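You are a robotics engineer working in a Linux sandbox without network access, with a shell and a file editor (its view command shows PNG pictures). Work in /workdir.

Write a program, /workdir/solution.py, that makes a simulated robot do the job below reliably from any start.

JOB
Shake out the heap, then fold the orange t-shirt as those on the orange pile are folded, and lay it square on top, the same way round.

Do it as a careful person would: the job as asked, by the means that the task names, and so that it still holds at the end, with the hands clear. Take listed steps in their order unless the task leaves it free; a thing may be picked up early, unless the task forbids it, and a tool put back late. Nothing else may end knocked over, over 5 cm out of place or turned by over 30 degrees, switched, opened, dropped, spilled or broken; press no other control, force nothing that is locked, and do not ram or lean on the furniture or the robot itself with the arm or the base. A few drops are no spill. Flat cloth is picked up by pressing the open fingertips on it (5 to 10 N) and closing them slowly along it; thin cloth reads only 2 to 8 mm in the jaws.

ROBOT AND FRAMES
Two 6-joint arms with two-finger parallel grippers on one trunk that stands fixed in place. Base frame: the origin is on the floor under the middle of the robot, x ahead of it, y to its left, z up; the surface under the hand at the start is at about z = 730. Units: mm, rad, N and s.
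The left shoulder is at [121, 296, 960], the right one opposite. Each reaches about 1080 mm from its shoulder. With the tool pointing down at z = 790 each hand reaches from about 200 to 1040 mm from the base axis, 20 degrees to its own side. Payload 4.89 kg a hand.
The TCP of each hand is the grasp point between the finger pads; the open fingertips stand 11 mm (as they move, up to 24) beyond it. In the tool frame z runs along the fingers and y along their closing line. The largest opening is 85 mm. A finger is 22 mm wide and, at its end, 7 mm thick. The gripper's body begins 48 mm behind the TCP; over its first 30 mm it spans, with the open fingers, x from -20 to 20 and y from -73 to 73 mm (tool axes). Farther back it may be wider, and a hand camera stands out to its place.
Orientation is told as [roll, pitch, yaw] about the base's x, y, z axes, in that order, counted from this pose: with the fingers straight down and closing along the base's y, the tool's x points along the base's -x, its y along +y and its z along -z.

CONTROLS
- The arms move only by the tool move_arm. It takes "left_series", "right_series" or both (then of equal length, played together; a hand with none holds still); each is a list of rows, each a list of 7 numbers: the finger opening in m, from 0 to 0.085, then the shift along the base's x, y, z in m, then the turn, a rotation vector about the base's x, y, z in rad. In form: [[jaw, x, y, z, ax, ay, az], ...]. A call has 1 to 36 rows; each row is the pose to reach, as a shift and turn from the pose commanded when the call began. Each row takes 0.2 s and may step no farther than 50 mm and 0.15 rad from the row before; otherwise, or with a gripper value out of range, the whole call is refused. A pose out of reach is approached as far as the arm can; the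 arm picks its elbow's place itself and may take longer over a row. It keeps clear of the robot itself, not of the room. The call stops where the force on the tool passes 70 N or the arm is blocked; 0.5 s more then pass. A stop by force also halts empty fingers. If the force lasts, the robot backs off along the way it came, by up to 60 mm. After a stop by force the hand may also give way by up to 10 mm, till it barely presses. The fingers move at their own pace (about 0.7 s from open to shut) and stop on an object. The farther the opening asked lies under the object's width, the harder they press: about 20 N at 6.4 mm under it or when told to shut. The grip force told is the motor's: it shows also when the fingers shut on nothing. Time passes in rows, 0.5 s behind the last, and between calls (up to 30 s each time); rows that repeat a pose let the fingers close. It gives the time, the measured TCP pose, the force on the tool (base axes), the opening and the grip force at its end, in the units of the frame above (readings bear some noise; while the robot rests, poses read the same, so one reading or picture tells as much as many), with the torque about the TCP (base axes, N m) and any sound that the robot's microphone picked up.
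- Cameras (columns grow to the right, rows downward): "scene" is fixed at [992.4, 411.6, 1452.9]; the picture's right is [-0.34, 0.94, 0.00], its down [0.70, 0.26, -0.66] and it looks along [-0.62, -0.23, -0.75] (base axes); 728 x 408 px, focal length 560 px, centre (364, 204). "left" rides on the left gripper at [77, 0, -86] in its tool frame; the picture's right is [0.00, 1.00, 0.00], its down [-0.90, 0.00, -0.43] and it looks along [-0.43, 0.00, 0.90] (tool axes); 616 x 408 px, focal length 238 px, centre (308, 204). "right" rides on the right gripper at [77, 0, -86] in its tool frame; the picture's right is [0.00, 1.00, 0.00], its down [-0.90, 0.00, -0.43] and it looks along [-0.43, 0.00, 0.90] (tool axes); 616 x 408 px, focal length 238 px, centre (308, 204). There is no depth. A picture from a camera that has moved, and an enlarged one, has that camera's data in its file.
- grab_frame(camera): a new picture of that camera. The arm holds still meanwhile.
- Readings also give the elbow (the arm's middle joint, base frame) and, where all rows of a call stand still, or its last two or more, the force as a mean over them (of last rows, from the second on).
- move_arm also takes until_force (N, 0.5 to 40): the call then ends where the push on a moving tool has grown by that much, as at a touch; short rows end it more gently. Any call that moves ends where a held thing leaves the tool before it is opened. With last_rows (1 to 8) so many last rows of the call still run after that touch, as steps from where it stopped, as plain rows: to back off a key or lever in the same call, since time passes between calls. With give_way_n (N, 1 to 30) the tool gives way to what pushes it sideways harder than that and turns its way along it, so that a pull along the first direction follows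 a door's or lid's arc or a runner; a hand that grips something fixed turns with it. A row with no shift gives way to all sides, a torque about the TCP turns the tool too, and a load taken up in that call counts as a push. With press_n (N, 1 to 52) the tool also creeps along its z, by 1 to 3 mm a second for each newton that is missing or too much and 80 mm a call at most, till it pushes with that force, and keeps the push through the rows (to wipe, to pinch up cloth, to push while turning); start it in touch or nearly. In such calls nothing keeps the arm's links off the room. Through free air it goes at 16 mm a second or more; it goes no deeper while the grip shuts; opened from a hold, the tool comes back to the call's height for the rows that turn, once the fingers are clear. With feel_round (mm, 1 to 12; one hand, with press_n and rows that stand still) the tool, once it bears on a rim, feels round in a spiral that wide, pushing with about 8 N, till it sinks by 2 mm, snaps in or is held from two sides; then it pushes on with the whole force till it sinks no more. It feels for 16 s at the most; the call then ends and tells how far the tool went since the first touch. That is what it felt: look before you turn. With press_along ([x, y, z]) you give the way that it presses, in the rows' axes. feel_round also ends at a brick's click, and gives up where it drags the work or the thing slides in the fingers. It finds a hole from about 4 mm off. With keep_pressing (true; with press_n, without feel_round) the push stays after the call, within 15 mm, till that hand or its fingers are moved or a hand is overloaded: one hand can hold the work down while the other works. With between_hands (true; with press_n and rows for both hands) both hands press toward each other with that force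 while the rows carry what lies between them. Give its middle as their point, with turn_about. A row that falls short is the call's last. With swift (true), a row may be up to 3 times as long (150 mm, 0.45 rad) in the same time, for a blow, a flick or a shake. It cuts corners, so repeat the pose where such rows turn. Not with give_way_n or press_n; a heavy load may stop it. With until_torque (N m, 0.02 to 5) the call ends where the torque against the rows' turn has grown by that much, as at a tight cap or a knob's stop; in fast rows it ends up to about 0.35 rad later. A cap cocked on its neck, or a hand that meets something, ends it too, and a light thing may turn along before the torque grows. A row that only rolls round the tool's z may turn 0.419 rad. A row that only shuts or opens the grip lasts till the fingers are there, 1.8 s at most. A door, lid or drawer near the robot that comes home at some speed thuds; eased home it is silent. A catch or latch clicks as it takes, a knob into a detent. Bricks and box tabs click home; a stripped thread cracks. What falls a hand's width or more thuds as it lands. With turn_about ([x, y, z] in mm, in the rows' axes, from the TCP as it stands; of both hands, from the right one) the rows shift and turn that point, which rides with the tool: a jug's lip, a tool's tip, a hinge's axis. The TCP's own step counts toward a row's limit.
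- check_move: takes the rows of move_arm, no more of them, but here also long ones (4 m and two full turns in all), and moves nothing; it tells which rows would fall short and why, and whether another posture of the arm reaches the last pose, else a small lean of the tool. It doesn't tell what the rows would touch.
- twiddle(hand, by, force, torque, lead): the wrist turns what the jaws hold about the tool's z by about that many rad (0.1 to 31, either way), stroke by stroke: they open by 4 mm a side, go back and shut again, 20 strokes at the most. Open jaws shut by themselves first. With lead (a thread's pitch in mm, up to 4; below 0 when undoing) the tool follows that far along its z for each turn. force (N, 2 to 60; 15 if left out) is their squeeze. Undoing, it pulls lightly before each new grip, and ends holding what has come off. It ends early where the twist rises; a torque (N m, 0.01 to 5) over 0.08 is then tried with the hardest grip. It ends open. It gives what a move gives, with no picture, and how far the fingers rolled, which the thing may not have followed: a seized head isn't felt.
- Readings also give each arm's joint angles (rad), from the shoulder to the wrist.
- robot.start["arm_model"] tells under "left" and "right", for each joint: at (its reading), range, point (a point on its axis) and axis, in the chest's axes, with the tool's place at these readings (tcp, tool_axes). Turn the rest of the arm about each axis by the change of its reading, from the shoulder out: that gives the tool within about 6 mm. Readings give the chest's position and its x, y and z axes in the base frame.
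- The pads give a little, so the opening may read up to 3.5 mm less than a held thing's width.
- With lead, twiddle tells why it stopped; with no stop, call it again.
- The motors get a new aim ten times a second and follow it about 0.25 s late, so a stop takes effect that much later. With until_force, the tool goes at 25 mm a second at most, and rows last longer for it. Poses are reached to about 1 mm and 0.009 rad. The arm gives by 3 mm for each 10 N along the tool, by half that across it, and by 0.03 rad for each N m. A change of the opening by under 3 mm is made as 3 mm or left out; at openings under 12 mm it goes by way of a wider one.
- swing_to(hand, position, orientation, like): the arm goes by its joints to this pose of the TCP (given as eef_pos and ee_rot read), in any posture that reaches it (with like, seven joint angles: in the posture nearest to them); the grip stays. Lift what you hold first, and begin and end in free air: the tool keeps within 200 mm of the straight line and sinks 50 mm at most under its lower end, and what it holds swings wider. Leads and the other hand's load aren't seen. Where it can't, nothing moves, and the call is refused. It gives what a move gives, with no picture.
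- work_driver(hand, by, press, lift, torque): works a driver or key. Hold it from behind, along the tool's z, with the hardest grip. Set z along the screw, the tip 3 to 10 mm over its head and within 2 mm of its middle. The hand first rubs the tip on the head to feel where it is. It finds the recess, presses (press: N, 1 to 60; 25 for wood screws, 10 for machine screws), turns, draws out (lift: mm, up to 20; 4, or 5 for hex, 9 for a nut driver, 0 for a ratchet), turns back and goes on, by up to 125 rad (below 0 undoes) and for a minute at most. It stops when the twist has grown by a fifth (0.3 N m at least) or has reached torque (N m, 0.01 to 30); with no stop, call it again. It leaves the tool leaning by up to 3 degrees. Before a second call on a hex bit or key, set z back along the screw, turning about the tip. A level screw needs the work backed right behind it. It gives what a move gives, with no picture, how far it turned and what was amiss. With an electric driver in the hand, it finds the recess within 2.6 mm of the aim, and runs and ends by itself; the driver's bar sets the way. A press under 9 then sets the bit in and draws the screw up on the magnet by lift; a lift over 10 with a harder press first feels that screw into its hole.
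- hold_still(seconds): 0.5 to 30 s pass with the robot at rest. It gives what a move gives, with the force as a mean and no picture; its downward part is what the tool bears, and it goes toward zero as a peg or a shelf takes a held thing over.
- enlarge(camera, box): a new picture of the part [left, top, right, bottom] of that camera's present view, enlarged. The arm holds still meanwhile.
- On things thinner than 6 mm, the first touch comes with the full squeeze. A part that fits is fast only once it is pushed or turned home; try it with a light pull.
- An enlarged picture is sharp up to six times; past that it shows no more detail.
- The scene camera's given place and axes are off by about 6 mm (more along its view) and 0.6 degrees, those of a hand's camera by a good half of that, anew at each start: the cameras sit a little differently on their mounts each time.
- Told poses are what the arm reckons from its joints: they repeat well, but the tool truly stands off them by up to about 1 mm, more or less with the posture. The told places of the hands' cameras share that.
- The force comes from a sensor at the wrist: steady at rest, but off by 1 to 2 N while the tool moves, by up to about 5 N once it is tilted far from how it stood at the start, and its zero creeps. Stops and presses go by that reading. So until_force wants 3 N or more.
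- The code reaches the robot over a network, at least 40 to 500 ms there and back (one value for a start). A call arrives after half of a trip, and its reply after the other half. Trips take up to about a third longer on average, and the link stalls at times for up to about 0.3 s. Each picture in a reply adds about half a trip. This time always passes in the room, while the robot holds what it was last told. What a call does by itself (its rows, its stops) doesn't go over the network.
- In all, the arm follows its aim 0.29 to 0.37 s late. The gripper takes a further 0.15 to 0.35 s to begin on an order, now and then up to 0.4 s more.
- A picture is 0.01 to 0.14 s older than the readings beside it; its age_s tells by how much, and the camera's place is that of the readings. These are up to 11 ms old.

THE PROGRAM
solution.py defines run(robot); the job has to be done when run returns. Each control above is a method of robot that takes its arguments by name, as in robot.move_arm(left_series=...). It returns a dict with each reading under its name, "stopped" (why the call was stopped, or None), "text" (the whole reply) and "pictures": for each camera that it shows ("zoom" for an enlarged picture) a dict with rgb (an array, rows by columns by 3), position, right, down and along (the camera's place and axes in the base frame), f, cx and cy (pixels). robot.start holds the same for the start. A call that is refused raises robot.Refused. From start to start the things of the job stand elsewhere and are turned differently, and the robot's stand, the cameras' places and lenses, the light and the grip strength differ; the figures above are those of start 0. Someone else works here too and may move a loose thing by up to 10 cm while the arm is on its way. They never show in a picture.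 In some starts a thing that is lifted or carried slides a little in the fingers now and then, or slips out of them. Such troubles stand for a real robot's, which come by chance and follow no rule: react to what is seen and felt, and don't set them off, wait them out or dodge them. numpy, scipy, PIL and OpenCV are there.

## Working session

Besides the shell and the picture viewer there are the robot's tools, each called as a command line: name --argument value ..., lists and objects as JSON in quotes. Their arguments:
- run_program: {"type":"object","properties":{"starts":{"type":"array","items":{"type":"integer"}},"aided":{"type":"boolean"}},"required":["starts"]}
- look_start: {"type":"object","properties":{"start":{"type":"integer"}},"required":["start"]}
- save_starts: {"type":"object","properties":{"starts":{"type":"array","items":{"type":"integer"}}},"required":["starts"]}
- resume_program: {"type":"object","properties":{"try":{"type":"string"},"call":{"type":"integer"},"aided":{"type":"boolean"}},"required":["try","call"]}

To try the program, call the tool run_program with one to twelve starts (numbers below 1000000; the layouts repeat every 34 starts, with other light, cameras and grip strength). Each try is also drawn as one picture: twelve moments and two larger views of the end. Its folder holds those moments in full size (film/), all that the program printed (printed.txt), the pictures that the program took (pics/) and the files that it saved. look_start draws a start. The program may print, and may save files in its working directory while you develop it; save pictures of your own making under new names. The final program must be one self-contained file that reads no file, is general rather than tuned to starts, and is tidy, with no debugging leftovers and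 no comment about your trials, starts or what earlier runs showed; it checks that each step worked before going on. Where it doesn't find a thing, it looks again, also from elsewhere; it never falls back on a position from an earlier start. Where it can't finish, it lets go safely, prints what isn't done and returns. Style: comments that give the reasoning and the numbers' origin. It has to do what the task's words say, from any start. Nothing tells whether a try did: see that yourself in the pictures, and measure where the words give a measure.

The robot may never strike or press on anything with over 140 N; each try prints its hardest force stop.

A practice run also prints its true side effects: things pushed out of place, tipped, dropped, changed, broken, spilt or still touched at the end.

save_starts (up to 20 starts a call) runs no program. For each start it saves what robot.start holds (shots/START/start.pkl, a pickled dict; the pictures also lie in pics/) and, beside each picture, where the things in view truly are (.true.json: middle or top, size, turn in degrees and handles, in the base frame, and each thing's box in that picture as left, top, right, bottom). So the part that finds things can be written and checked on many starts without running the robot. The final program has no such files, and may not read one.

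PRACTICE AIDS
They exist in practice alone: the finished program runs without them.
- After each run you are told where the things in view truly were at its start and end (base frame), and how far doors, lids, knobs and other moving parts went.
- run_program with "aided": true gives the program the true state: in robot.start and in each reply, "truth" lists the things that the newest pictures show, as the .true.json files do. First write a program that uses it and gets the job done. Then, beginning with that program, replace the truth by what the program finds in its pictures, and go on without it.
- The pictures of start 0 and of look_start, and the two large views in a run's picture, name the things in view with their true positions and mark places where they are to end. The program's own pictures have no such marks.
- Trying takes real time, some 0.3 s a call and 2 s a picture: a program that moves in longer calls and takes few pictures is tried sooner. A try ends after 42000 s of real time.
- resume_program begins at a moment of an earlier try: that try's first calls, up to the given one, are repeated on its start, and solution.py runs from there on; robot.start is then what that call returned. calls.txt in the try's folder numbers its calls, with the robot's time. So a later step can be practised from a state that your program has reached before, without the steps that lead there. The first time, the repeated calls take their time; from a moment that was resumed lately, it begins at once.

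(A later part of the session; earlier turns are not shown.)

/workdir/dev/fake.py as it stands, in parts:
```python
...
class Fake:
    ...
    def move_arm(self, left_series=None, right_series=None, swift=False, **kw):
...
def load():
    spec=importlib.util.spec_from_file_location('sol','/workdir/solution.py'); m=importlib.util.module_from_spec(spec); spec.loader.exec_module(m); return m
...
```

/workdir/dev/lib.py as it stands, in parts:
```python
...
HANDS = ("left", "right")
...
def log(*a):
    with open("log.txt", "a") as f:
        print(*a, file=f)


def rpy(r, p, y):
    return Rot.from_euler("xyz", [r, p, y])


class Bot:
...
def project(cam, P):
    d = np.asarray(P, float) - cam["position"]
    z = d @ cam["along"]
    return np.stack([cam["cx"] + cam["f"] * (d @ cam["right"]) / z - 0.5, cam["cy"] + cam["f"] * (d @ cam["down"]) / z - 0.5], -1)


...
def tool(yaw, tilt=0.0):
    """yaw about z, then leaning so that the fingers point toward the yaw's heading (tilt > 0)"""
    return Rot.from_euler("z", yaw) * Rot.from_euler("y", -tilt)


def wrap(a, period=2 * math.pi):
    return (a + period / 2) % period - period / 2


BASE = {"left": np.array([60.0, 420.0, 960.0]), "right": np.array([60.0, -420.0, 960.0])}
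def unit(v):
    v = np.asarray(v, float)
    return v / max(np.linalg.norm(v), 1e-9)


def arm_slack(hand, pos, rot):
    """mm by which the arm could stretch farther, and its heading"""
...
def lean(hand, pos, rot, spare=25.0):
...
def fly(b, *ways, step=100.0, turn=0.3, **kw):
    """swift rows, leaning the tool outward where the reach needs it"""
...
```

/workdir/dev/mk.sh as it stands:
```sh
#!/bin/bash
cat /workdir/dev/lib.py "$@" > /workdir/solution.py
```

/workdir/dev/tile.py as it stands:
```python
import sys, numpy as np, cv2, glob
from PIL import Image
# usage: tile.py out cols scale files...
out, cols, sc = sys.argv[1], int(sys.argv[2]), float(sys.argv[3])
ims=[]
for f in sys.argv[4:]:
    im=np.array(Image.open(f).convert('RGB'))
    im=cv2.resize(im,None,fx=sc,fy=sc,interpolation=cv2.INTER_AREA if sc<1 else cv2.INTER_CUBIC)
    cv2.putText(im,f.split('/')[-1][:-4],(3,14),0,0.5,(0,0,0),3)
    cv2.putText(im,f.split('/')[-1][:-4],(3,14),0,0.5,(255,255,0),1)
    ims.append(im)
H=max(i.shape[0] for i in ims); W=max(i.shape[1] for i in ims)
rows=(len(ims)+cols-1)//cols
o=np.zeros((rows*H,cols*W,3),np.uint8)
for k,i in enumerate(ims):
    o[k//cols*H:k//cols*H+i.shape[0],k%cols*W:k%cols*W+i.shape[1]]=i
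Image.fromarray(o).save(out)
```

View /workdir/view/a.png

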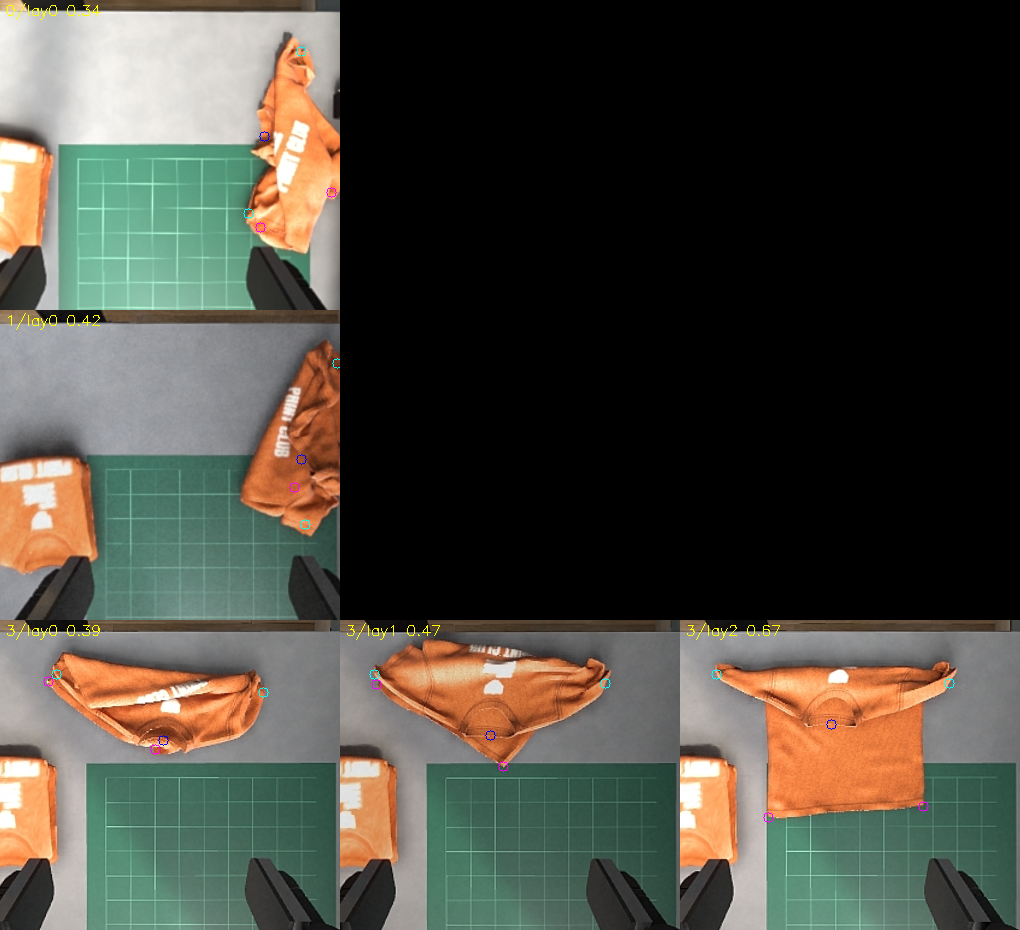

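View /workdir/view/b.png

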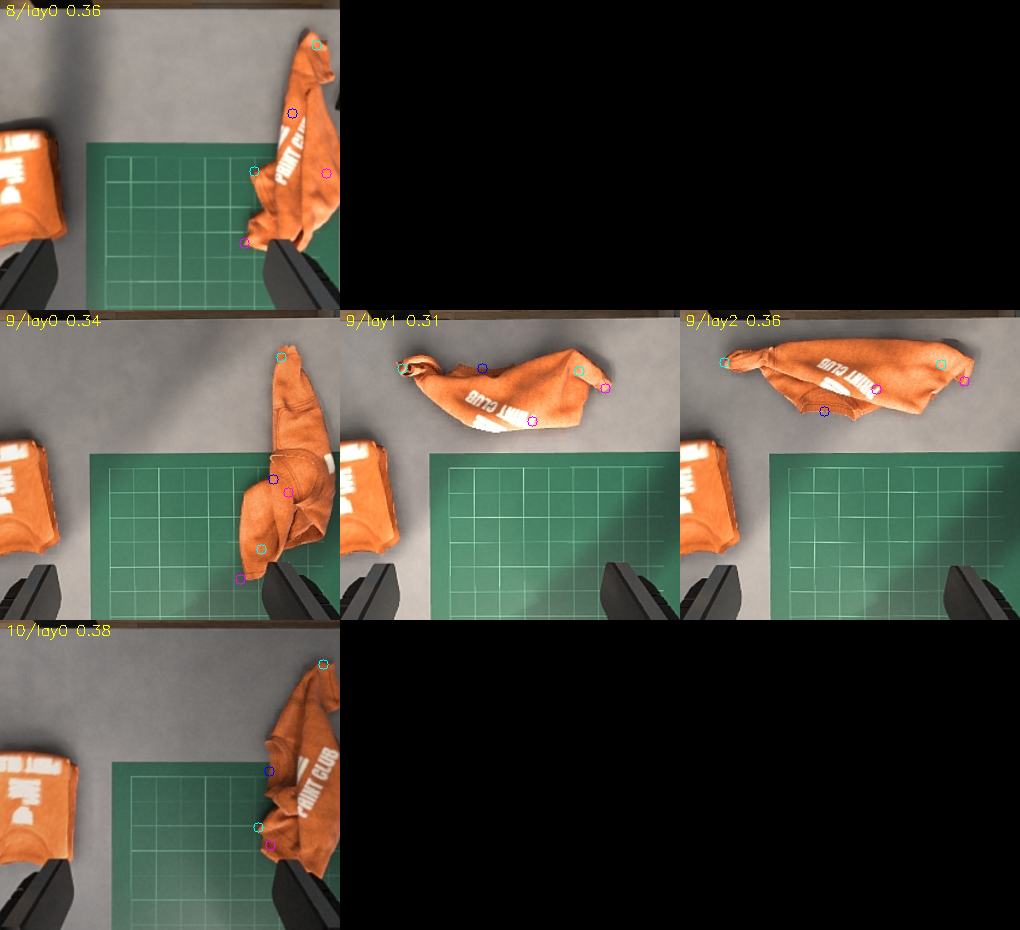

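```bash
cd /workdir; cut -c1-200 runs/006_start0/log.txt | head -14; cut -c1-200 runs/006_start3/log.txt | sed -n 12,22p;  ls runs/006_start0 runs/006_start0/film; cd runs/006_start0/film; python3 ../../../dev/tile.py /workdir/view/a.png 3 0.6 0[2-7]*
```

```text
{'c': [588.0, -11.0, 761.0], 'yaw': -98.0, 'x0': 220, 'yc': 344.0, 'edge': 107.08037314085672}
call 1 t=1.6 real 2.6 None l [620.2, 281.4, 1199.3] o=85.3 F=[0.2, -1.3, -1.2] r [349.8, -198.3, 999.2] o=39.7 F=[0.0, 0.0, -0.2]
snap 2 left top0 real 1.0 [([[647.0, 300.0, 731.0], [641.0, 355.0, 732.0], [646.0, 460.0, 731.0], [715.0, 317.0, 733.0]], [649.0, 377.0, 782.0], 0.18)]
call 3 t=4.1 real 12.1 None l [634.3, 454.4, 763.9] o=40.3 F=[0.5, 0.3, 0.4]
call 4 t=7.5 real 84.9 None l [635.4, 455.1, 759.7] o=3.6 F=[-0.3, 0.5, 7.5]
call 5 t=14.2 real 163.0 None l [868.4, 371.1, 772.9] o=3.6 F=[-0.2, -0.9, 0.3] r [479.7, 132.6, 1020.3] o=85.3 F=[-0.5, 1.4, -1.9]
snap 6 right cone real 4.9 [([[460.0, 236.0, 732.0], [631.0, 280.0, 732.0], [877.0, 363.0, 740.0], [444.0, 264.0, 759.0]], [664.0, 392.0, 732.0], 0.46)]
cone length 454.3846436361516
   short right [453.33349004 217.58970245 763.52398258] [463.7, 184.5, 922.9]
call 7 t=16.1 real 40.6 None r [463.7, 184.5, 922.9] o=39.7 F=[-0.2, 0.0, 0.0]
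call 8 t=17.2 real 23.7 None r [463.8, 184.4, 921.0] o=39.7 F=[-0.4, -0.2, 0.3]
call 9 t=20.4 real 68.5 None l [669.7, 497.2, 1157.4] o=3.6 F=[0.6, -0.1, -0.5] r [669.9, 66.0, 1160.0] o=0.0 F=[-0.1, -0.6, -0.1]
call 10 t=26.8 real 110.5 None r [669.5, -73.6, 1160.2] o=0.0 F=[0.0, -0.1, 0.1]
taut at 571.9116942902726 from 447.46213522743045 clock: 26.8; left_eef_pos: [669.4, 497.4, 1157.3]; left_ee_rot: [0.004, 0.003, -0.155]; left_contact_force: [-0.2, 0.0, -0.4]; left_ft_torque: [0.02, 
call 10 t=31.8 real 59.9 stopped in row 6 (right hand): the force on the tool changed by as much as was asked; the commanded pose now lies on the row's line, as far along as the tool got r [668.9, 53.
taut at 404.9152965234285 from 371.79682387441045 clock: 31.8; left_eef_pos: [669.6, 456.7, 1156.6]; left_ee_rot: [0.0, 0.002, -0.07]; left_contact_force: [-0.4, -3.3, -0.1]; left_ft_torque: [0.0, -0.
call 11 t=34.3 real 52.0 None l [669.5, 475.2, 1156.7] o=3.2 F=[-0.5, -1.6, -0.4] r [670.4, 83.8, 1160.3] o=4.0 F=[0.0, 1.2, -0.6]
snap 12 left tri_hl real 2.1 [([[638.0, 310.0, 928.0], [648.0, 58.0, 1072.0], [682.0, 82.0, 1134.0], [662.0, 492.0, 1104.0]], [693.0, 309.0, 1004.0], 0.22)]
snap 13 scene tri_hs real 3.0 [([[639.0, 311.0, 927.0], [651.0, 58.0, 1072.0], [682.0, 82.0, 1134.0], [662.0, 492.0, 1103.0]], [693.0, 309.0, 1004.0], 0.23)]
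   short left [290.         476.45020604 766.        ] [325.6, 475.6, 775.6]
   short right [290.          83.53490952 766.        ] [309.8, 83.6, 773.7]
call 14 t=37.5 real 55.0 None l [325.6, 475.6, 775.6] o=3.2 F=[0.2, -1.7, 0.7] r [309.8, 83.6, 773.7] o=4.0 F=[0.7, 2.1, -0.3]
call 15 t=39.0 real 25.3 None l [325.7, 475.4, 775.4] o=36.5 F=[0.3, -0.6, 0.8] r [309.8, 83.6, 773.6] o=35.5 F=[0.3, 0.3, -0.2]
call 16 t=41.4 real 14.5 None l [619.0, 280.1, 1200.2] o=85.1 F=[-0.6, 0.3, -0.1] r [350.5, -199.8, 999.7] o=38.8 F=[-0.3, -0.1, -0.8]
snap 17 left lay0 real 1.3 [([[458.0, 290.0, 732.0], [323.0, 76.0, 745.0], [309.0, 93.0, 742.0], [345.0, 507.0, 731.0]], [441.0, 306.0, 757.0], 0.39)]
runs/006_start0:
calls.txt
cone.pkl
film
film.png
lay0.pkl
lay0z.pkl
log.txt
pics
printed.txt
solution.py
top0.pkl
tri_hl.pkl
tri_hs.pkl

runs/006_start0/film:
00_0s.png
01_7s.png
02_7s.png
03_14s.png
04_20s.png
05_20s.png
06_27s.png
07_27s.png
08_30s.png
09_37s.png
10_37s.png
11_38s.png
```

View /workdir/view/a.png

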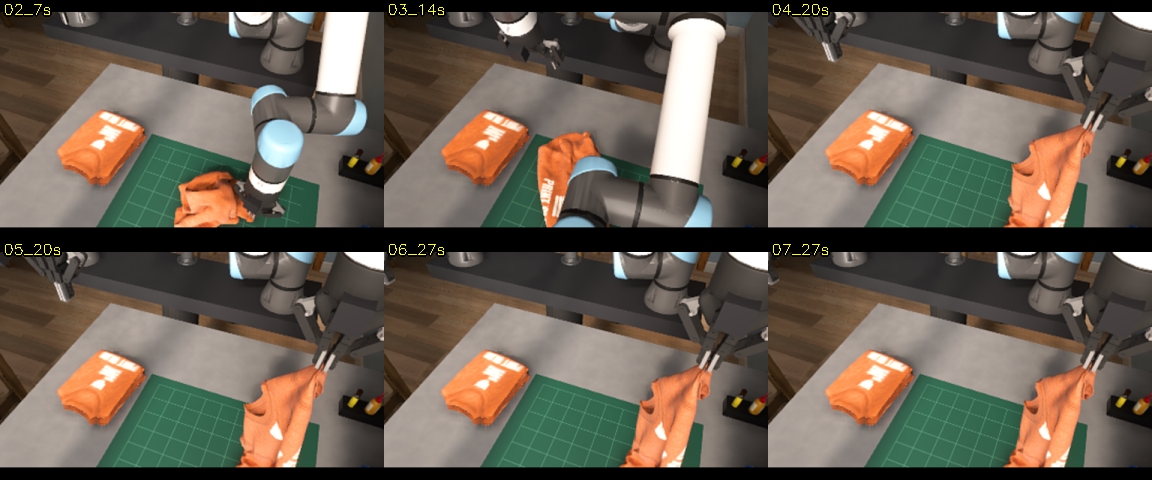

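```bash
cd /workdir; cat >> dev/lib.py <<'E'


def series(b, paths):
    return {h + "_series": [[float(j) / 1000] + [float(v) for v in (np.array(q) - b.pos[h]) / 1000] + [float(v) for v in (r * b.rot[h].inv()).as_rotvec()] for q, r, j in p] for h, p in paths.items()}
E
cat > dev/e5.py <<'E'

def run(robot):
    b = Bot(robot)
    def chk(name, paths):
        t = time.time()
        try:
            r = robot.check_move(**series(b, paths))
            log(name, "%.1f" % (time.time() - t), {k: v for k, v in r.items() if k != "text"}, r["text"])
        except robot.Refused as e:
            log(name, "refused", e)
    chk("ok", {"left": [([600, 400, 900], tool(0), 40)]})
    chk("near L", {"left": [([x, 500, 766], tool(0), 40) for x in range(400, 200, -10)]})
    chk("near L yaw", {"left": [([x, 500, 766], tool(1.57), 40) for x in range(400, 200, -10)]})
    chk("near R", {"right": [([x, 50, 766], tool(0), 40) for x in range(400, 200, -10)]})
    chk("near R yaw", {"right": [([x, 50, 766], tool(1.57), 40) for x in range(400, 200, -10)]})
    chk("both", {"left": [([868, 371, 773], tool(0), 0)] * 10, "right": [([463, y, 800], tool(0), 40) for y in range(50, 300, 25)]})
    chk("hands", {"left": [([600, 300, 800], tool(0), 0)] * 12, "right": [([600, y, 800], tool(0), 0) for y in range(0, 240, 20)]})
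    chk("far", {"right": [([500, y, 766], tool(0), 0) for y in range(300, 500, 20)]})
    r = robot.move_arm(**series(b, {"right": [(b.pos["right"] + [-40 * k, 0, -30 * k], tool(0), 0) for k in range(1, 9)]}))
    log(r["text"])
E
dev/mk.sh dev/e5.py
```

```text
(no output)
```

run_program --starts '[0]'

```text
start 0: the program ran to its end; ended at 4 s after 9 calls; force stops 0; side effects: none; picture: runs/007_start0/film.png
truly, at the start (base frame, mm): orange t-shirt middle [652.0, 344.0, 763.0], its own corners (two of the hem, then the upper outer ends) [[647.0, 300.0, 731.0], [641.0, 355.0, 732.0], [646.0, 460.0, 731.0], [715.0, 317.0, 733.0]], the middle of its top edge [649.0, 377.0, 782.0], 18% lying open; folded orange t-shirt middle [588.0, -11.0, 761.0], turned -98.0 degrees; folded orange t-shirt middle [598.0, -15.0, 740.0], turned -100.0 degrees; round brush middle [409.0, 679.0, 781.0], turned -91.0 degrees; rod oil bottle middle [409.0, 729.0, 786.0], turned -91.0 degrees; sheet cleaner bottle middle [410.0, 783.0, 789.0], turned -91.0 degrees; caddy middle [410.0, 757.0, 746.0], turned -91.0 degrees
truly, at the end (base frame, mm): orange t-shirt middle [652.0, 344.0, 763.0], its own corners (two of the hem, then the upper outer ends) [[647.0, 300.0, 731.0], [641.0, 355.0, 732.0], [646.0, 460.0, 731.0], [715.0, 317.0, 733.0]], the middle of its top edge [649.0, 377.0, 782.0], 18% lying open; round brush middle [409.0, 679.0, 781.0], turned -91.0 degrees; folded orange t-shirt middle [588.0, -11.0, 761.0], turned -98.0 degrees; folded orange t-shirt middle [598.0, -15.0, 740.0], turned -100.0 degrees; rod oil bottle middle [409.0, 729.0, 786.0], turned -91.0 degrees; sheet cleaner bottle middle [410.0, 783.0, 789.0], turned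 -91.0 degrees; caddy middle [410.0, 757.0, 746.0], turned -91.0 degrees
```

```bash
cd /workdir; cat runs/007*/log.txt | cut -c1-1500
```

```text
ok 0.4 {'stopped': None, 'every row is in reach': '', 'pictures': {}} every row is in reach
near L 1.0 {'stopped': None, 'left hand would fall short': "row 10, 11, 12, 13, 14, 15, 16, 17, 18, 19, 20 (row 10: the arm would meet the robot's body; short by 13.0 mm and 0.0 rad; no clear posture reaches the last pose from here; it does with the tool turned by [-0.262, 0.0, 0.0] rad about the base axes)", 'pictures': {}} left hand would fall short: row 10, 11, 12, 13, 14, 15, 16, 17, 18, 19, 20 (row 10: the arm would meet the robot's body; short by 13.0 mm and 0.0 rad; no clear posture reaches the last pose from here; it does with the tool turned by [-0.262, 0.0, 0.0] rad about the base axes)
near L yaw 1.0 {'stopped': None, 'left hand would fall short': "row 10, 11, 12, 13, 14, 15, 16, 17, 18, 19, 20 (row 10: the arm would meet the robot's body; short by 13.0 mm and 0.0 rad; no clear posture reaches the last pose from here)", 'pictures': {}} left hand would fall short: row 10, 11, 12, 13, 14, 15, 16, 17, 18, 19, 20 (row 10: the arm would meet the robot's body; short by 13.0 mm and 0.0 rad; no clear posture reaches the last pose from here)
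near R 0.7 {'stopped': None, 'every row is in reach': '', 'pictures': {}} every row is in reach
near R yaw 0.8 {'stopped': None, 'right hand would fall short': "row 18, 19, 20 (row 18: the arm would meet the robot's body; short by 4.0 mm and 0.0 rad; no clear posture reaches the last pose from here)", 'pictures': {}} right hand would fall short: row 18, 19, 20 (row 18: the arm would meet the robot's body; short by 4.0 mm and 0.0 rad; no clear posture reaches the last pose from here)
both 0.6 {'stopped': None, 'every row is in reach': '', 'pictures': {}} every row is in reach
hands 0.8 {'stopped': None, 'every row is in reach': '', 'pictures': {}} every row is in reach
far 0.8 {'stopped': None, 'right hand would fall short': 'row 6, 7, 8, 9, 10 (row 6: joint 3 at its end (1 is at the shoulder); short by 5.0 mm and 0.0 rad; no clear posture reaches the last pose from here)', 'pictures': {}} right hand would fall short: row 6, 7, 8, 9, 10 (row 6: joint 3 at its end (1 is at the shoulder); short by 5.0 mm and 0.0 rad; no clear posture reaches the last pose from here)
clock: 3.7
left_eef_pos: [439.2, 456.5, 1028.9]
left_ee_rot: [0.0, 0.0, 0.0]
left_contact_force: [-0.5, -0.1, -0.2]
left_ft_torque: [0.01, -0.06, 0.0]
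left_opening: 85.3
left_finger_force: 0.0
left_joint angles: [-0.456, -0.295, 0.0, 2.114, 1.819, 1.571, -0.456]
left_elbow: [-47.9, 359.0, 1367.0]
right_eef_pos: [239.9, -4.3, 794.4]
right_ee_rot: [-0.004, -0.005, 0.0]
right_contact_force: [-0.1, 0.1, 0.0]
right_ft_torque: [0.0, -0.02, 0.01]
right_opening: 0.0
right_finger_force: 15.8
right_joint angles: [0.866, 0.293, 0.0, 2.281, 2.574, 1.578, 0.867]
right_elbow: [134.0, -322.0, 1367.0]
right joints allow a turn about the tool's z of: [2.094, -3.84]
chest position: [-0.1, -0.1, 960.0]
chest axes: [[1.0, 0.0, 0.0], [0.0, 1.0, 0.0], [0.0, 0.0, 1.0]]
```

```bash
cd /workdir; cat > dev/e5.py <<'E'
import re
def run(robot):
    b = Bot(robot)
    rng = np.random.default_rng(int(robot.start["left_eef_pos"][0] * 10))
    data = []
    def rr(h, p, big=0.5):
        while True:
            r = lean(h, p, Rot.from_rotvec([*(rng.normal(0, big / 2, 2) * (rng.random() < 0.5)), 0]) * tool(rng.uniform(-2, 2)))
            s, head = arm_slack(h, p, r)
            y = r.apply([0, 1., 0])
            if abs(wrap(math.atan2(y[1], y[0]) - math.pi / 2 - head)) < 2.5:
                return r
    park = {"left": [450, 600, 1050], "right": [400, -350, 1050]}
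    for rep in range(16):
        h = HANDS[rep % 2]; o = HANDS[1 - rep % 2]
        fly(b, {k: (b.pos[k] * [1, 1, 0] + [0, 0, 1050],) for k in HANDS}, {k: (park[k], tool(0), 0) for k in HANDS}, step=140, turn=0.4)
        while True:
            p = np.array([rng.uniform(330, 900), rng.uniform(0, 560) if h == "left" else rng.uniform(-100, 400), rng.choice([810, 900, 1100])])
            if p[2] < 850 and p[0] > 430: p[2] = 900
            if arm_slack(h, p, lean(h, p, tool(0)))[0] > 20 and np.linalg.norm(p[:2] - BASE[h][:2]) < 980: break
        fly(b, {h: ([p[0], p[1], 1050], rr(h, p), rng.choice([0, 40]))}, {h: (p,)}, step=140, turn=0.4)
        for k in range(10):
            z = rng.choice([766, 800, 900, 1100]) if rng.random() < 0.4 else p[2]
            if k < 8:
                f = rng.choice([1.0, 1.0, rng.uniform(0.2, 1.1)])
                tgt = BASE[h] + f * (p - BASE[h]); tgt[2] = z
                a = (math.pi / 2 if o == "left" else -math.pi / 2) + rng.normal(0, 0.5)
                src = tgt + 330 * np.array([math.cos(a), math.sin(a), 0])
            else:
                tgt = BASE[o] + [0, 0, z - 960]; a = rng.uniform(-1.2, 1.2)
                src = tgt + 450 * np.array([math.cos(a), math.sin(a), 0])
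            r = rr(o, (src + tgt) / 2)
            jaw = rng.choice([0, 40])
            path = [(src + (tgt - src) * i / 33, r, jaw) for i in range(34)]
            try:
                t = robot.check_move(**series(b, {o: path}))["text"]
            except robot.Refused as e:
                t = "refused " + str(e)
            data.append(dict(h=h, hp=np.array(b.last[h + "_eef_pos"]), hr=rpy(*b.last[h + "_ee_rot"]).as_rotvec(), hj=b.jaw[h], elbow=b.last[h + "_elbow"], o=o, path=np.array([q[0] for q in path]), r=r.as_rotvec(), jaw=jaw, text=t))
    pickle.dump(data, open("probe.pkl", "wb"))
E
dev/mk.sh dev/e5.py
```

```text
(no output)
```

run_program --starts '[1,3,9,10]'

```text
start 1: the program ran to its end; ended at 87 s after 192 calls; force stops 0; side effects: none; picture: runs/008_start1/film.png
truly, at the start (base frame, mm): orange t-shirt middle [650.0, 403.0, 764.0], its own corners (two of the hem, then the upper outer ends) [[720.0, 410.0, 732.0], [663.0, 399.0, 731.0], [616.0, 499.0, 731.0], [702.0, 326.0, 731.0]], the middle of its top edge [560.0, 425.0, 732.0], 20% lying open; folded orange t-shirt middle [606.0, 75.0, 761.0], turned -84.0 degrees; folded orange t-shirt middle [618.0, 83.0, 740.0], turned -87.0 degrees; round brush middle [392.0, 777.0, 781.0], turned -115.0 degrees; rod oil bottle middle [413.0, 822.0, 786.0], turned -115.0 degrees; sheet cleaner bottle middle [436.0, 871.0, 789.0], turned -115.0 degrees; caddy middle [425.0, 847.0, 746.0], turned -115.0 degrees; glue stick middle [458.0, 918.0, 778.0], turned -115.0 degrees
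truly, at the end (base frame, mm): orange t-shirt middle [650.0, 403.0, 764.0], its own corners (two of the hem, then the upper outer ends) [[720.0, 410.0, 732.0], [663.0, 399.0, 731.0], [616.0, 499.0, 731.0], [702.0, 326.0, 731.0]], the middle of its top edge [560.0, 425.0, 732.0], 20% lying open; round brush middle [392.0, 777.0, 781.0], turned -115.0 degrees; rod oil bottle middle [413.0, 822.0, 786.0], turned -115.0 degrees; sheet cleaner bottle middle [436.0, 871.0, 789.0], turned -115.0 degrees; caddy middle [425.0, 847.0, 746.0], turned -115.0 degrees; glue stick middle [458.0, 918.0, 778.0], turned -115.0 degrees; folded orange t-shirt middle [606.0, 75.0, 761.0], turned -84.0 degrees

start 3: the program ran to its end; ended at 80 s after 192 calls; force stops 0; side effects: none; picture: runs/008_start3/film.png
truly, at the start (base frame, mm): orange t-shirt middle [660.0, 418.0, 764.0], its own corners (two of the hem, then the upper outer ends) [[590.0, 410.0, 732.0], [647.0, 421.0, 731.0], [694.0, 321.0, 731.0], [608.0, 494.0, 731.0]], the middle of its top edge [750.0, 395.0, 732.0], 20% lying open; folded orange t-shirt middle [589.0, 0.0, 761.0], turned -89.0 degrees; round brush middle [467.0, 785.0, 781.0], turned -102.0 degrees; folded orange t-shirt middle [599.0, 4.0, 740.0], turned -92.0 degrees; rod oil bottle middle [477.0, 834.0, 786.0], turned -102.0 degrees; sheet cleaner bottle middle [489.0, 887.0, 789.0], turned -102.0 degrees; caddy middle [483.0, 862.0, 746.0], turned -102.0 degrees; glue stick middle [499.0, 938.0, 778.0], turned -102.0 degrees; tray middle [690.0, 890.0, 745.0], turned -90.0 degrees; towel middle [720.0, 895.0, 753.0], its own corners [[709.0, 906.0, 735.0], [659.0, 794.0, 739.0], [746.0, 815.0, 735.0], [771.0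, 1014.0, 735.0]], 27% lying open
truly, at the end (base frame, mm): orange t-shirt middle [660.0, 418.0, 764.0], its own corners (two of the hem, then the upper outer ends) [[590.0, 410.0, 732.0], [647.0, 421.0, 731.0], [694.0, 321.0, 731.0], [608.0, 494.0, 731.0]], the middle of its top edge [750.0, 395.0, 732.0], 20% lying open; folded orange t-shirt middle [589.0, 0.0, 761.0], turned -89.0 degrees; folded orange t-shirt middle [599.0, 4.0, 740.0], turned -92.0 degrees; round brush middle [467.0, 785.0, 781.0], turned -102.0 degrees; rod oil bottle middle [477.0, 834.0, 786.0], turned -102.0 degrees; sheet cleaner bottle middle [489.0, 887.0, 789.0], turned -102.0 degrees; caddy middle [483.0, 862.0, 746.0], turned -102.0 degrees; glue stick middle [499.0, 938.0, 778.0], turned -102.0 degrees

start 9: the program ran to its end; ended at 104 s after 192 calls; force stops 0; side effects: none; picture: runs/008_start9/film.png
truly, at the start (base frame, mm): orange t-shirt middle [660.0, 418.0, 764.0], its own corners (two of the hem, then the upper outer ends) [[590.0, 410.0, 732.0], [647.0, 421.0, 731.0], [694.0, 321.0, 731.0], [608.0, 494.0, 731.0]], the middle of its top edge [750.0, 395.0, 732.0], 20% lying open; folded orange t-shirt middle [579.0, -14.0, 761.0], turned -81.0 degrees; folded orange t-shirt middle [590.0, -2.0, 740.0], turned -84.0 degrees; round brush middle [403.0, 780.0, 781.0], turned -98.0 degrees; rod oil bottle middle [410.0, 829.0, 786.0], turned -98.0 degrees; sheet cleaner bottle middle [418.0, 883.0, 789.0], turned -98.0 degrees; caddy middle [415.0, 857.0, 746.0], turned -98.0 degrees
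truly, at the end (base frame, mm): orange t-shirt middle [660.0, 418.0, 764.0], its own corners (two of the hem, then the upper outer ends) [[590.0, 410.0, 732.0], [647.0, 421.0, 731.0], [694.0, 321.0, 731.0], [608.0, 494.0, 731.0]], the middle of its top edge [750.0, 395.0, 732.0], 20% lying open; round brush middle [403.0, 780.0, 781.0], turned -98.0 degrees; rod oil bottle middle [410.0, 829.0, 786.0], turned -98.0 degrees; sheet cleaner bottle middle [418.0, 883.0, 789.0], turned -98.0 degrees; caddy middle [415.0, 857.0, 746.0], turned -98.0 degrees; glue stick middle [426.0, 934.0, 778.0], turned -98.0 degrees

start 10: the program ran to its end; ended at 137 s after 192 calls; force stops 0; side effects: pot plant was pushed out of place; picture: runs/008_start10/film.png
truly, at the start (base frame, mm): orange t-shirt middle [652.0, 444.0, 763.0], its own corners (two of the hem, then the upper outer ends) [[647.0, 400.0, 731.0], [641.0, 455.0, 732.0], [646.0, 560.0, 731.0], [715.0, 417.0, 733.0]], the middle of its top edge [649.0, 477.0, 782.0], 18% lying open; round brush middle [372.0, 762.0, 781.0], turned -103.0 degrees; rod oil bottle middle [384.0, 811.0, 786.0], turned -103.0 degrees; sheet cleaner bottle middle [396.0, 863.0, 789.0], turned -103.0 degrees; caddy middle [390.0, 838.0, 746.0], turned -103.0 degrees; folded orange t-shirt middle [583.0, 38.0, 761.0], turned -94.0 degrees; glue stick middle [408.0, 914.0, 778.0], turned -103.0 degrees; folded orange t-shirt middle [593.0, 37.0, 740.0], turned -96.0 degrees
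truly, at the end (base frame, mm): orange t-shirt middle [652.0, 444.0, 763.0], its own corners (two of the hem, then the upper outer ends) [[647.0, 400.0, 731.0], [641.0, 455.0, 732.0], [646.0, 560.0, 731.0], [715.0, 417.0, 733.0]], the middle of its top edge [649.0, 477.0, 782.0], 18% lying open; round brush middle [372.0, 762.0, 781.0], turned -103.0 degrees; rod oil bottle middle [384.0, 811.0, 786.0], turned -103.0 degrees; folded orange t-shirt middle [583.0, 38.0, 761.0], turned -94.0 degrees; sheet cleaner bottle middle [396.0, 863.0, 789.0], turned -103.0 degrees; folded orange t-shirt middle [593.0, 37.0, 740.0], turned -96.0 degrees; caddy middle [390.0, 838.0, 746.0], turned -103.0 degrees; glue stick middle [408.0, 914.0, 778.0], turned -103.0 degrees
```

```bash
cd /workdir; python3 - <<'E'
import pickle,glob,re,collections
D=[d for f in glob.glob('runs/008*/probe.pkl') for d in pickle.load(open(f,'rb'))]
c=collections.Counter(re.sub(r'[-\d.]+','#',(re.search(r'\(row \d+: ([^;]*);',d['text']) or [0,d['text'][:60]])[1]) for d in D)
print(len(D),c)
E
grep -c short runs/008*/log.txt
```

```text
640 Counter({'the arm would meet the other arm': 348, "the arm would meet the robot's body": 121, 'joint # at its end (# is at the shoulder)': 112, 'every row is in reach': 51, "the arm can't take that pose from this posture": 8})
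runs/008_start1/log.txt:0
runs/008_start10/log.txt:0
runs/008_start3/log.txt:0
runs/008_start9/log.txt:0
```

```bash
cd /workdir; grep -E "^call" runs/008_start10/log.txt | grep -v " l .* r " | cut -c1-120 | grep " r "; cat > dev/caps.py <<'E'
import sys; sys.path.insert(0,'/workdir/dev')
from lib import *
import glob,re
def skeleton(hand,pos,rot):
    z=rot.apply([0,0,-1.0]); pos=np.asarray(pos,float)
    S0=BASE[hand]; W2=pos-242*z; d=W2-S0; r=max(math.hypot(d[0],d[1]),135)
    sg=1 if hand=='left' else -1
    head=math.atan2(d[1],d[0])+math.asin(134/r)*sg
    f=np.array([math.cos(head),math.sin(head),0]); a=sg*np.array([f[1],-f[0],0])
    W1=W2+100*unit(np.cross([-f[1],f[0],0],z))
    u,v=(W1-S0)@f,W1[2]-S0[2]; L=min(math.hypot(u,v),816.9)
    up=math.atan2(v,u)+math.acos(np.clip((425**2+L*L-392**2)/(2*425*L),-1,1))
    E=S0+425*(math.cos(up)*f+[0,0,math.sin(up)])
    cam=pos+rot.apply([-77,0,86.]); y=rot.apply([0,1.,0])
    return dict(base=(S0-[0,0,160],S0),sh=(S0,S0+138*a),upper=(S0+138*a,E+138*a),elbow=(E+138*a,E+7*a),fore=(E+7*a,W1-127*a),w1=(W1-127*a,W1),w2=(W1,W2),tool=(W2,pos-110*z),jaw=(pos-65*z-35*y,pos-65*z+35*y),tip=(pos-50*z,pos+10*z),cam=(cam,cam))
def segd(A,B):
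    t=np.linspace(0,1,13)[:,None]
    P=A[0]+t*(A[1]-A[0]); e=B[1]-B[0]
    s=np.clip((P-B[0])@e/max(e@e,1e-9),0,1)[:,None]
    return np.linalg.norm(P-B[0]-s*e,axis=1).min()
if __name__=='__main__':
    D=[d for f in glob.glob('runs/008*/probe.pkl') for d in pickle.load(open(f,'rb'))]
    print('elbow err',np.max([np.linalg.norm(skeleton(d['h'],d['hp'],Rot.from_rotvec(d['hr']))['upper'][1]-d['elbow']) for d in D]))
    names=list(skeleton('left',[500,400,800],tool(0)))
    X=[];own=[]
    for d in D:
        m=re.search(r'\(row (\d+): ([^;]*); short by ([\d.]+)',d['text'])
        if not m or int(m[1])<3: continue
        k=int(m[1])-1; p=d['path'][k]-unit(d['path'][k]-d['path'][k-1])*min(float(m[3]),10)
        B=skeleton(d['o'],p,Rot.from_rotvec(d['r']))
        if 'other arm' in m[2]:
            A=skeleton(d['h'],d['hp'],Rot.from_rotvec(d['hr']))
            X.append([[segd(A[i],B[j]) for j in names] for i in names])
        elif 'body' in m[2]:
            own.append((d['o'],p.round(),[[segd(B[i],B[j]) for j in names[5:]] for i in names[:3]],d['r']))
    X=np.array(X); print(X.shape)
    from scipy.optimize import least_squares
    def res(r): return (X-r[:,None]-r[None,:]).reshape(len(X),-1).min(1)
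    r0=np.array([80,80,75,75,60,60,60,60,45,25,45.])
    s=least_squares(lambda r: np.r_[res(r),0.15*(r-r0)],r0,loss='soft_l1',f_scale=5)
    print(dict(zip(names,s.x.round())),np.percentile(res(s.x),[0,2,10,50,90,98,100]).round())
    r=s.x
    for o,p,M,rv in own:
        M=np.array(M)-r[:3,None]-r[None,5:]; i,j=np.unravel_index(M.argmin(),M.shape)
        if M.min()>25 or M.min()<-15: print(o,p,names[i],names[5+j],round(M.min()),end=' | ')
    print(np.percentile([ (np.array(M)-r[:3,None]-r[None,5:]).min() for o,p,M,rv in own],[0,10,25,50,75,90,100]).round())
E
python3 dev/caps.py
```

```text
call 4 t=13.3 real 6.1 None r [823.8, 85.7, 900.3] o=0.0 F=[1.9, -0.3, 2.2]
call 8 t=29.7 real 9.4 None r [533.0, 86.3, 900.5] o=0.0 F=[-1.0, 0.2, 1.3]
call 12 t=44.3 real 6.0 None r [741.0, -38.8, 900.2] o=0.0 F=[-0.4, -0.1, 0.5]
call 16 t=61.4 real 6.3 None r [840.0, -66.9, 1100.5] o=0.0 F=[-3.1, 1.4, -1.4]
call 20 t=79.2 real 9.0 None r [682.6, 290.9, 899.2] o=0.0 F=[0.5, 0.0, 0.3]
call 24 t=97.0 real 8.5 None r [877.3, -65.8, 899.8] o=40.3 F=[-0.2, 0.2, 0.8]
call 28 t=115.4 real 8.7 None r [709.5, 233.2, 900.9] o=39.5 F=[0.9, 0.1, 0.3]
call 32 t=133.4 real 4.6 None r [520.1, 168.3, 1099.5] o=0.0 F=[0.2, 0.7, -0.5]
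elbow err 131.8311264175821
(317, 11, 11)
{'base': np.float64(80.0), 'sh': np.float64(103.0), 'upper': np.float64(58.0), 'elbow': np.float64(105.0), 'fore': np.float64(39.0), 'w1': np.float64(50.0), 'w2': np.float64(42.0), 'tool': np.float64(30.0), 'jaw': np.float64(7.0), 'tip': np.float64(12.0), 'cam': np.float64(10.0)} [-24. -20. -11.  -1.  19.  26.  39.]
right [ 246. -395. 1100.] sh tip 70 | left [227. 555. 900.] sh cam -16 | right [ 246. -396. 1100.] sh tip 70 | right [ 245. -342.  900.] sh cam -22 | right [ 188. -287.  766.] sh cam 34 | right [ 145. -437. 1100.] sh tip 37 | right [ 209. -296.  900.] sh cam -18 | left [ 261.  421. 1100.] sh tip 84 | left [270. 465. 900.] sh cam -16 | right [ 188. -139.  766.] sh w1 54 | left [273. 395. 900.] sh cam -19 | right [ 134. -469. 1100.] sh tip 45 | left [ 211.  368. 1100.] sh tip 42 | right [ 290. -495.  900.] sh cam -17 | right [ 233. -492. 1100.] sh tip 70 | right [ 208. -359.  900.] sh cam -32 | left [250. 505. 900.] sh cam -17 | right [ 232. -347.  900.] sh cam -26 | right [ 181. -562.  800.] sh w1 34 | right [ 195. -260.  900.] sh cam -16 | right [ 172. -570.  900.] sh cam -28 | right [ 250. -486.  900.] sh cam -23 | left [ 237.  465. 1100.] sh tip 65 | right [ 274. -438.  900.] sh cam -18 | left [295. 366. 900.] sh cam -16 | right [ 167. -234.  900.] sh cam -15 | left [ 230.  456. 1100.] sh tip 56 | right [ 259. -393.  900.] sh cam -22 | right [ 152. -368. 1100.] sh tip 28 | left [ 183.  342. 1100.] sh tip 27 | left [154. 613. 900.] sh cam -15 | right [ 224. -307. 1100.] sh tip 42 | left [ 237.  468. 1100.] sh tip 66 | right [ 179. -527.  900.] sh cam -27 | [-32. -17. -12.  -3.   5.  40.  84.]
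```

```bash
cd /workdir; cat > dev/leaf.py <<'E'
import sys; sys.path.insert(0,'/workdir/dev')
from lib import *
import json
# space carving of leaf-green over all start pictures, in table coordinates
xs=np.arange(450,1200,10.);ys=np.arange(-600,100,10.);zs=np.arange(700,1600,10.)
G=np.stack(np.meshgrid(xs,ys,zs,indexing='ij'),-1)
hit=np.zeros(G.shape[:3]);seen=np.zeros(G.shape[:3])
for s in range(34):
    d=pickle.load(open(f'shots/{s}/start.pkl','rb'))
    heap=[t for c in ('scene','left','right') for t in json.load(open(f'shots/{s}/pics/000_{c}.true.json'))['things'] if t['name']=='orange t-shirt'][0]['centre']
    dx=50*round((heap[0]-655)/50); 
    dy={344:-50,403:0,402:0,418:0,394:0,426:0,326:-100,302:-100,444:50,368:-50,376:-50,294:-100}[int(heap[1])]
    for c in ('scene','right'):
        cam=d['pictures'][c]; f=cam['rgb'].astype(float)
        m=(f[...,1]>f[...,2]*1.25)&(f[...,1]>f[...,0]*1.04)&(f[...,0]>f[...,2]*1.05)&(f[...,1]>40)
        m=cv2.dilate(m.astype(np.uint8),np.ones((3,3)))>0
        dark=f.max(-1)<60
        P=G+[dx,dy,0]; uv=np.round(project(cam,P)).astype(int); z=(P-cam['position'])@cam['along']
        ok=(z>30)&(uv[...,0]>=0)&(uv[...,0]<m.shape[1])&(uv[...,1]>=0)&(uv[...,1]<m.shape[0])
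        u,v=uv[ok][:,0],uv[ok][:,1]
        hit[ok]+=m[v,u]; seen[ok]+=m[v,u]|~dark[v,u]
sc=np.where(seen>=6,hit/np.maximum(seen,1),0)
ims=[cv2.resize((sc.max(a)*255).astype(np.uint8),None,fx=5,fy=5,interpolation=0) for a in (2,1,0)]
o=np.zeros((380,1260),np.uint8);x=0
for i in ims: o[:i.shape[0],x:x+i.shape[1]]=i; x+=i.shape[1]+4
Image.fromarray(o).save('view/a.png')
P=G[sc>0.75]
for z in range(700,1600,100):
    q=P[(P[:,2]>=z)&(P[:,2]<z+100)]
    if len(q): print(z,len(q),'x',q[:,0].min(),q[:,0].max(),'y',q[:,1].min(),q[:,1].max())
E
python3 dev/leaf.py; python3 dev/tile.py view/b.png 2 0.8 shots/2/pics/000_scene.png shots/20/pics/000_scene.png shots/21/pics/000_scene.png runs/008_start10/film/11*
```

```text
700 3373 x 700.0 1030.0 y -600.0 -220.0
800 876 x 680.0 1010.0 y -600.0 -130.0
900 28 x 770.0 910.0 y -500.0 -290.0
```

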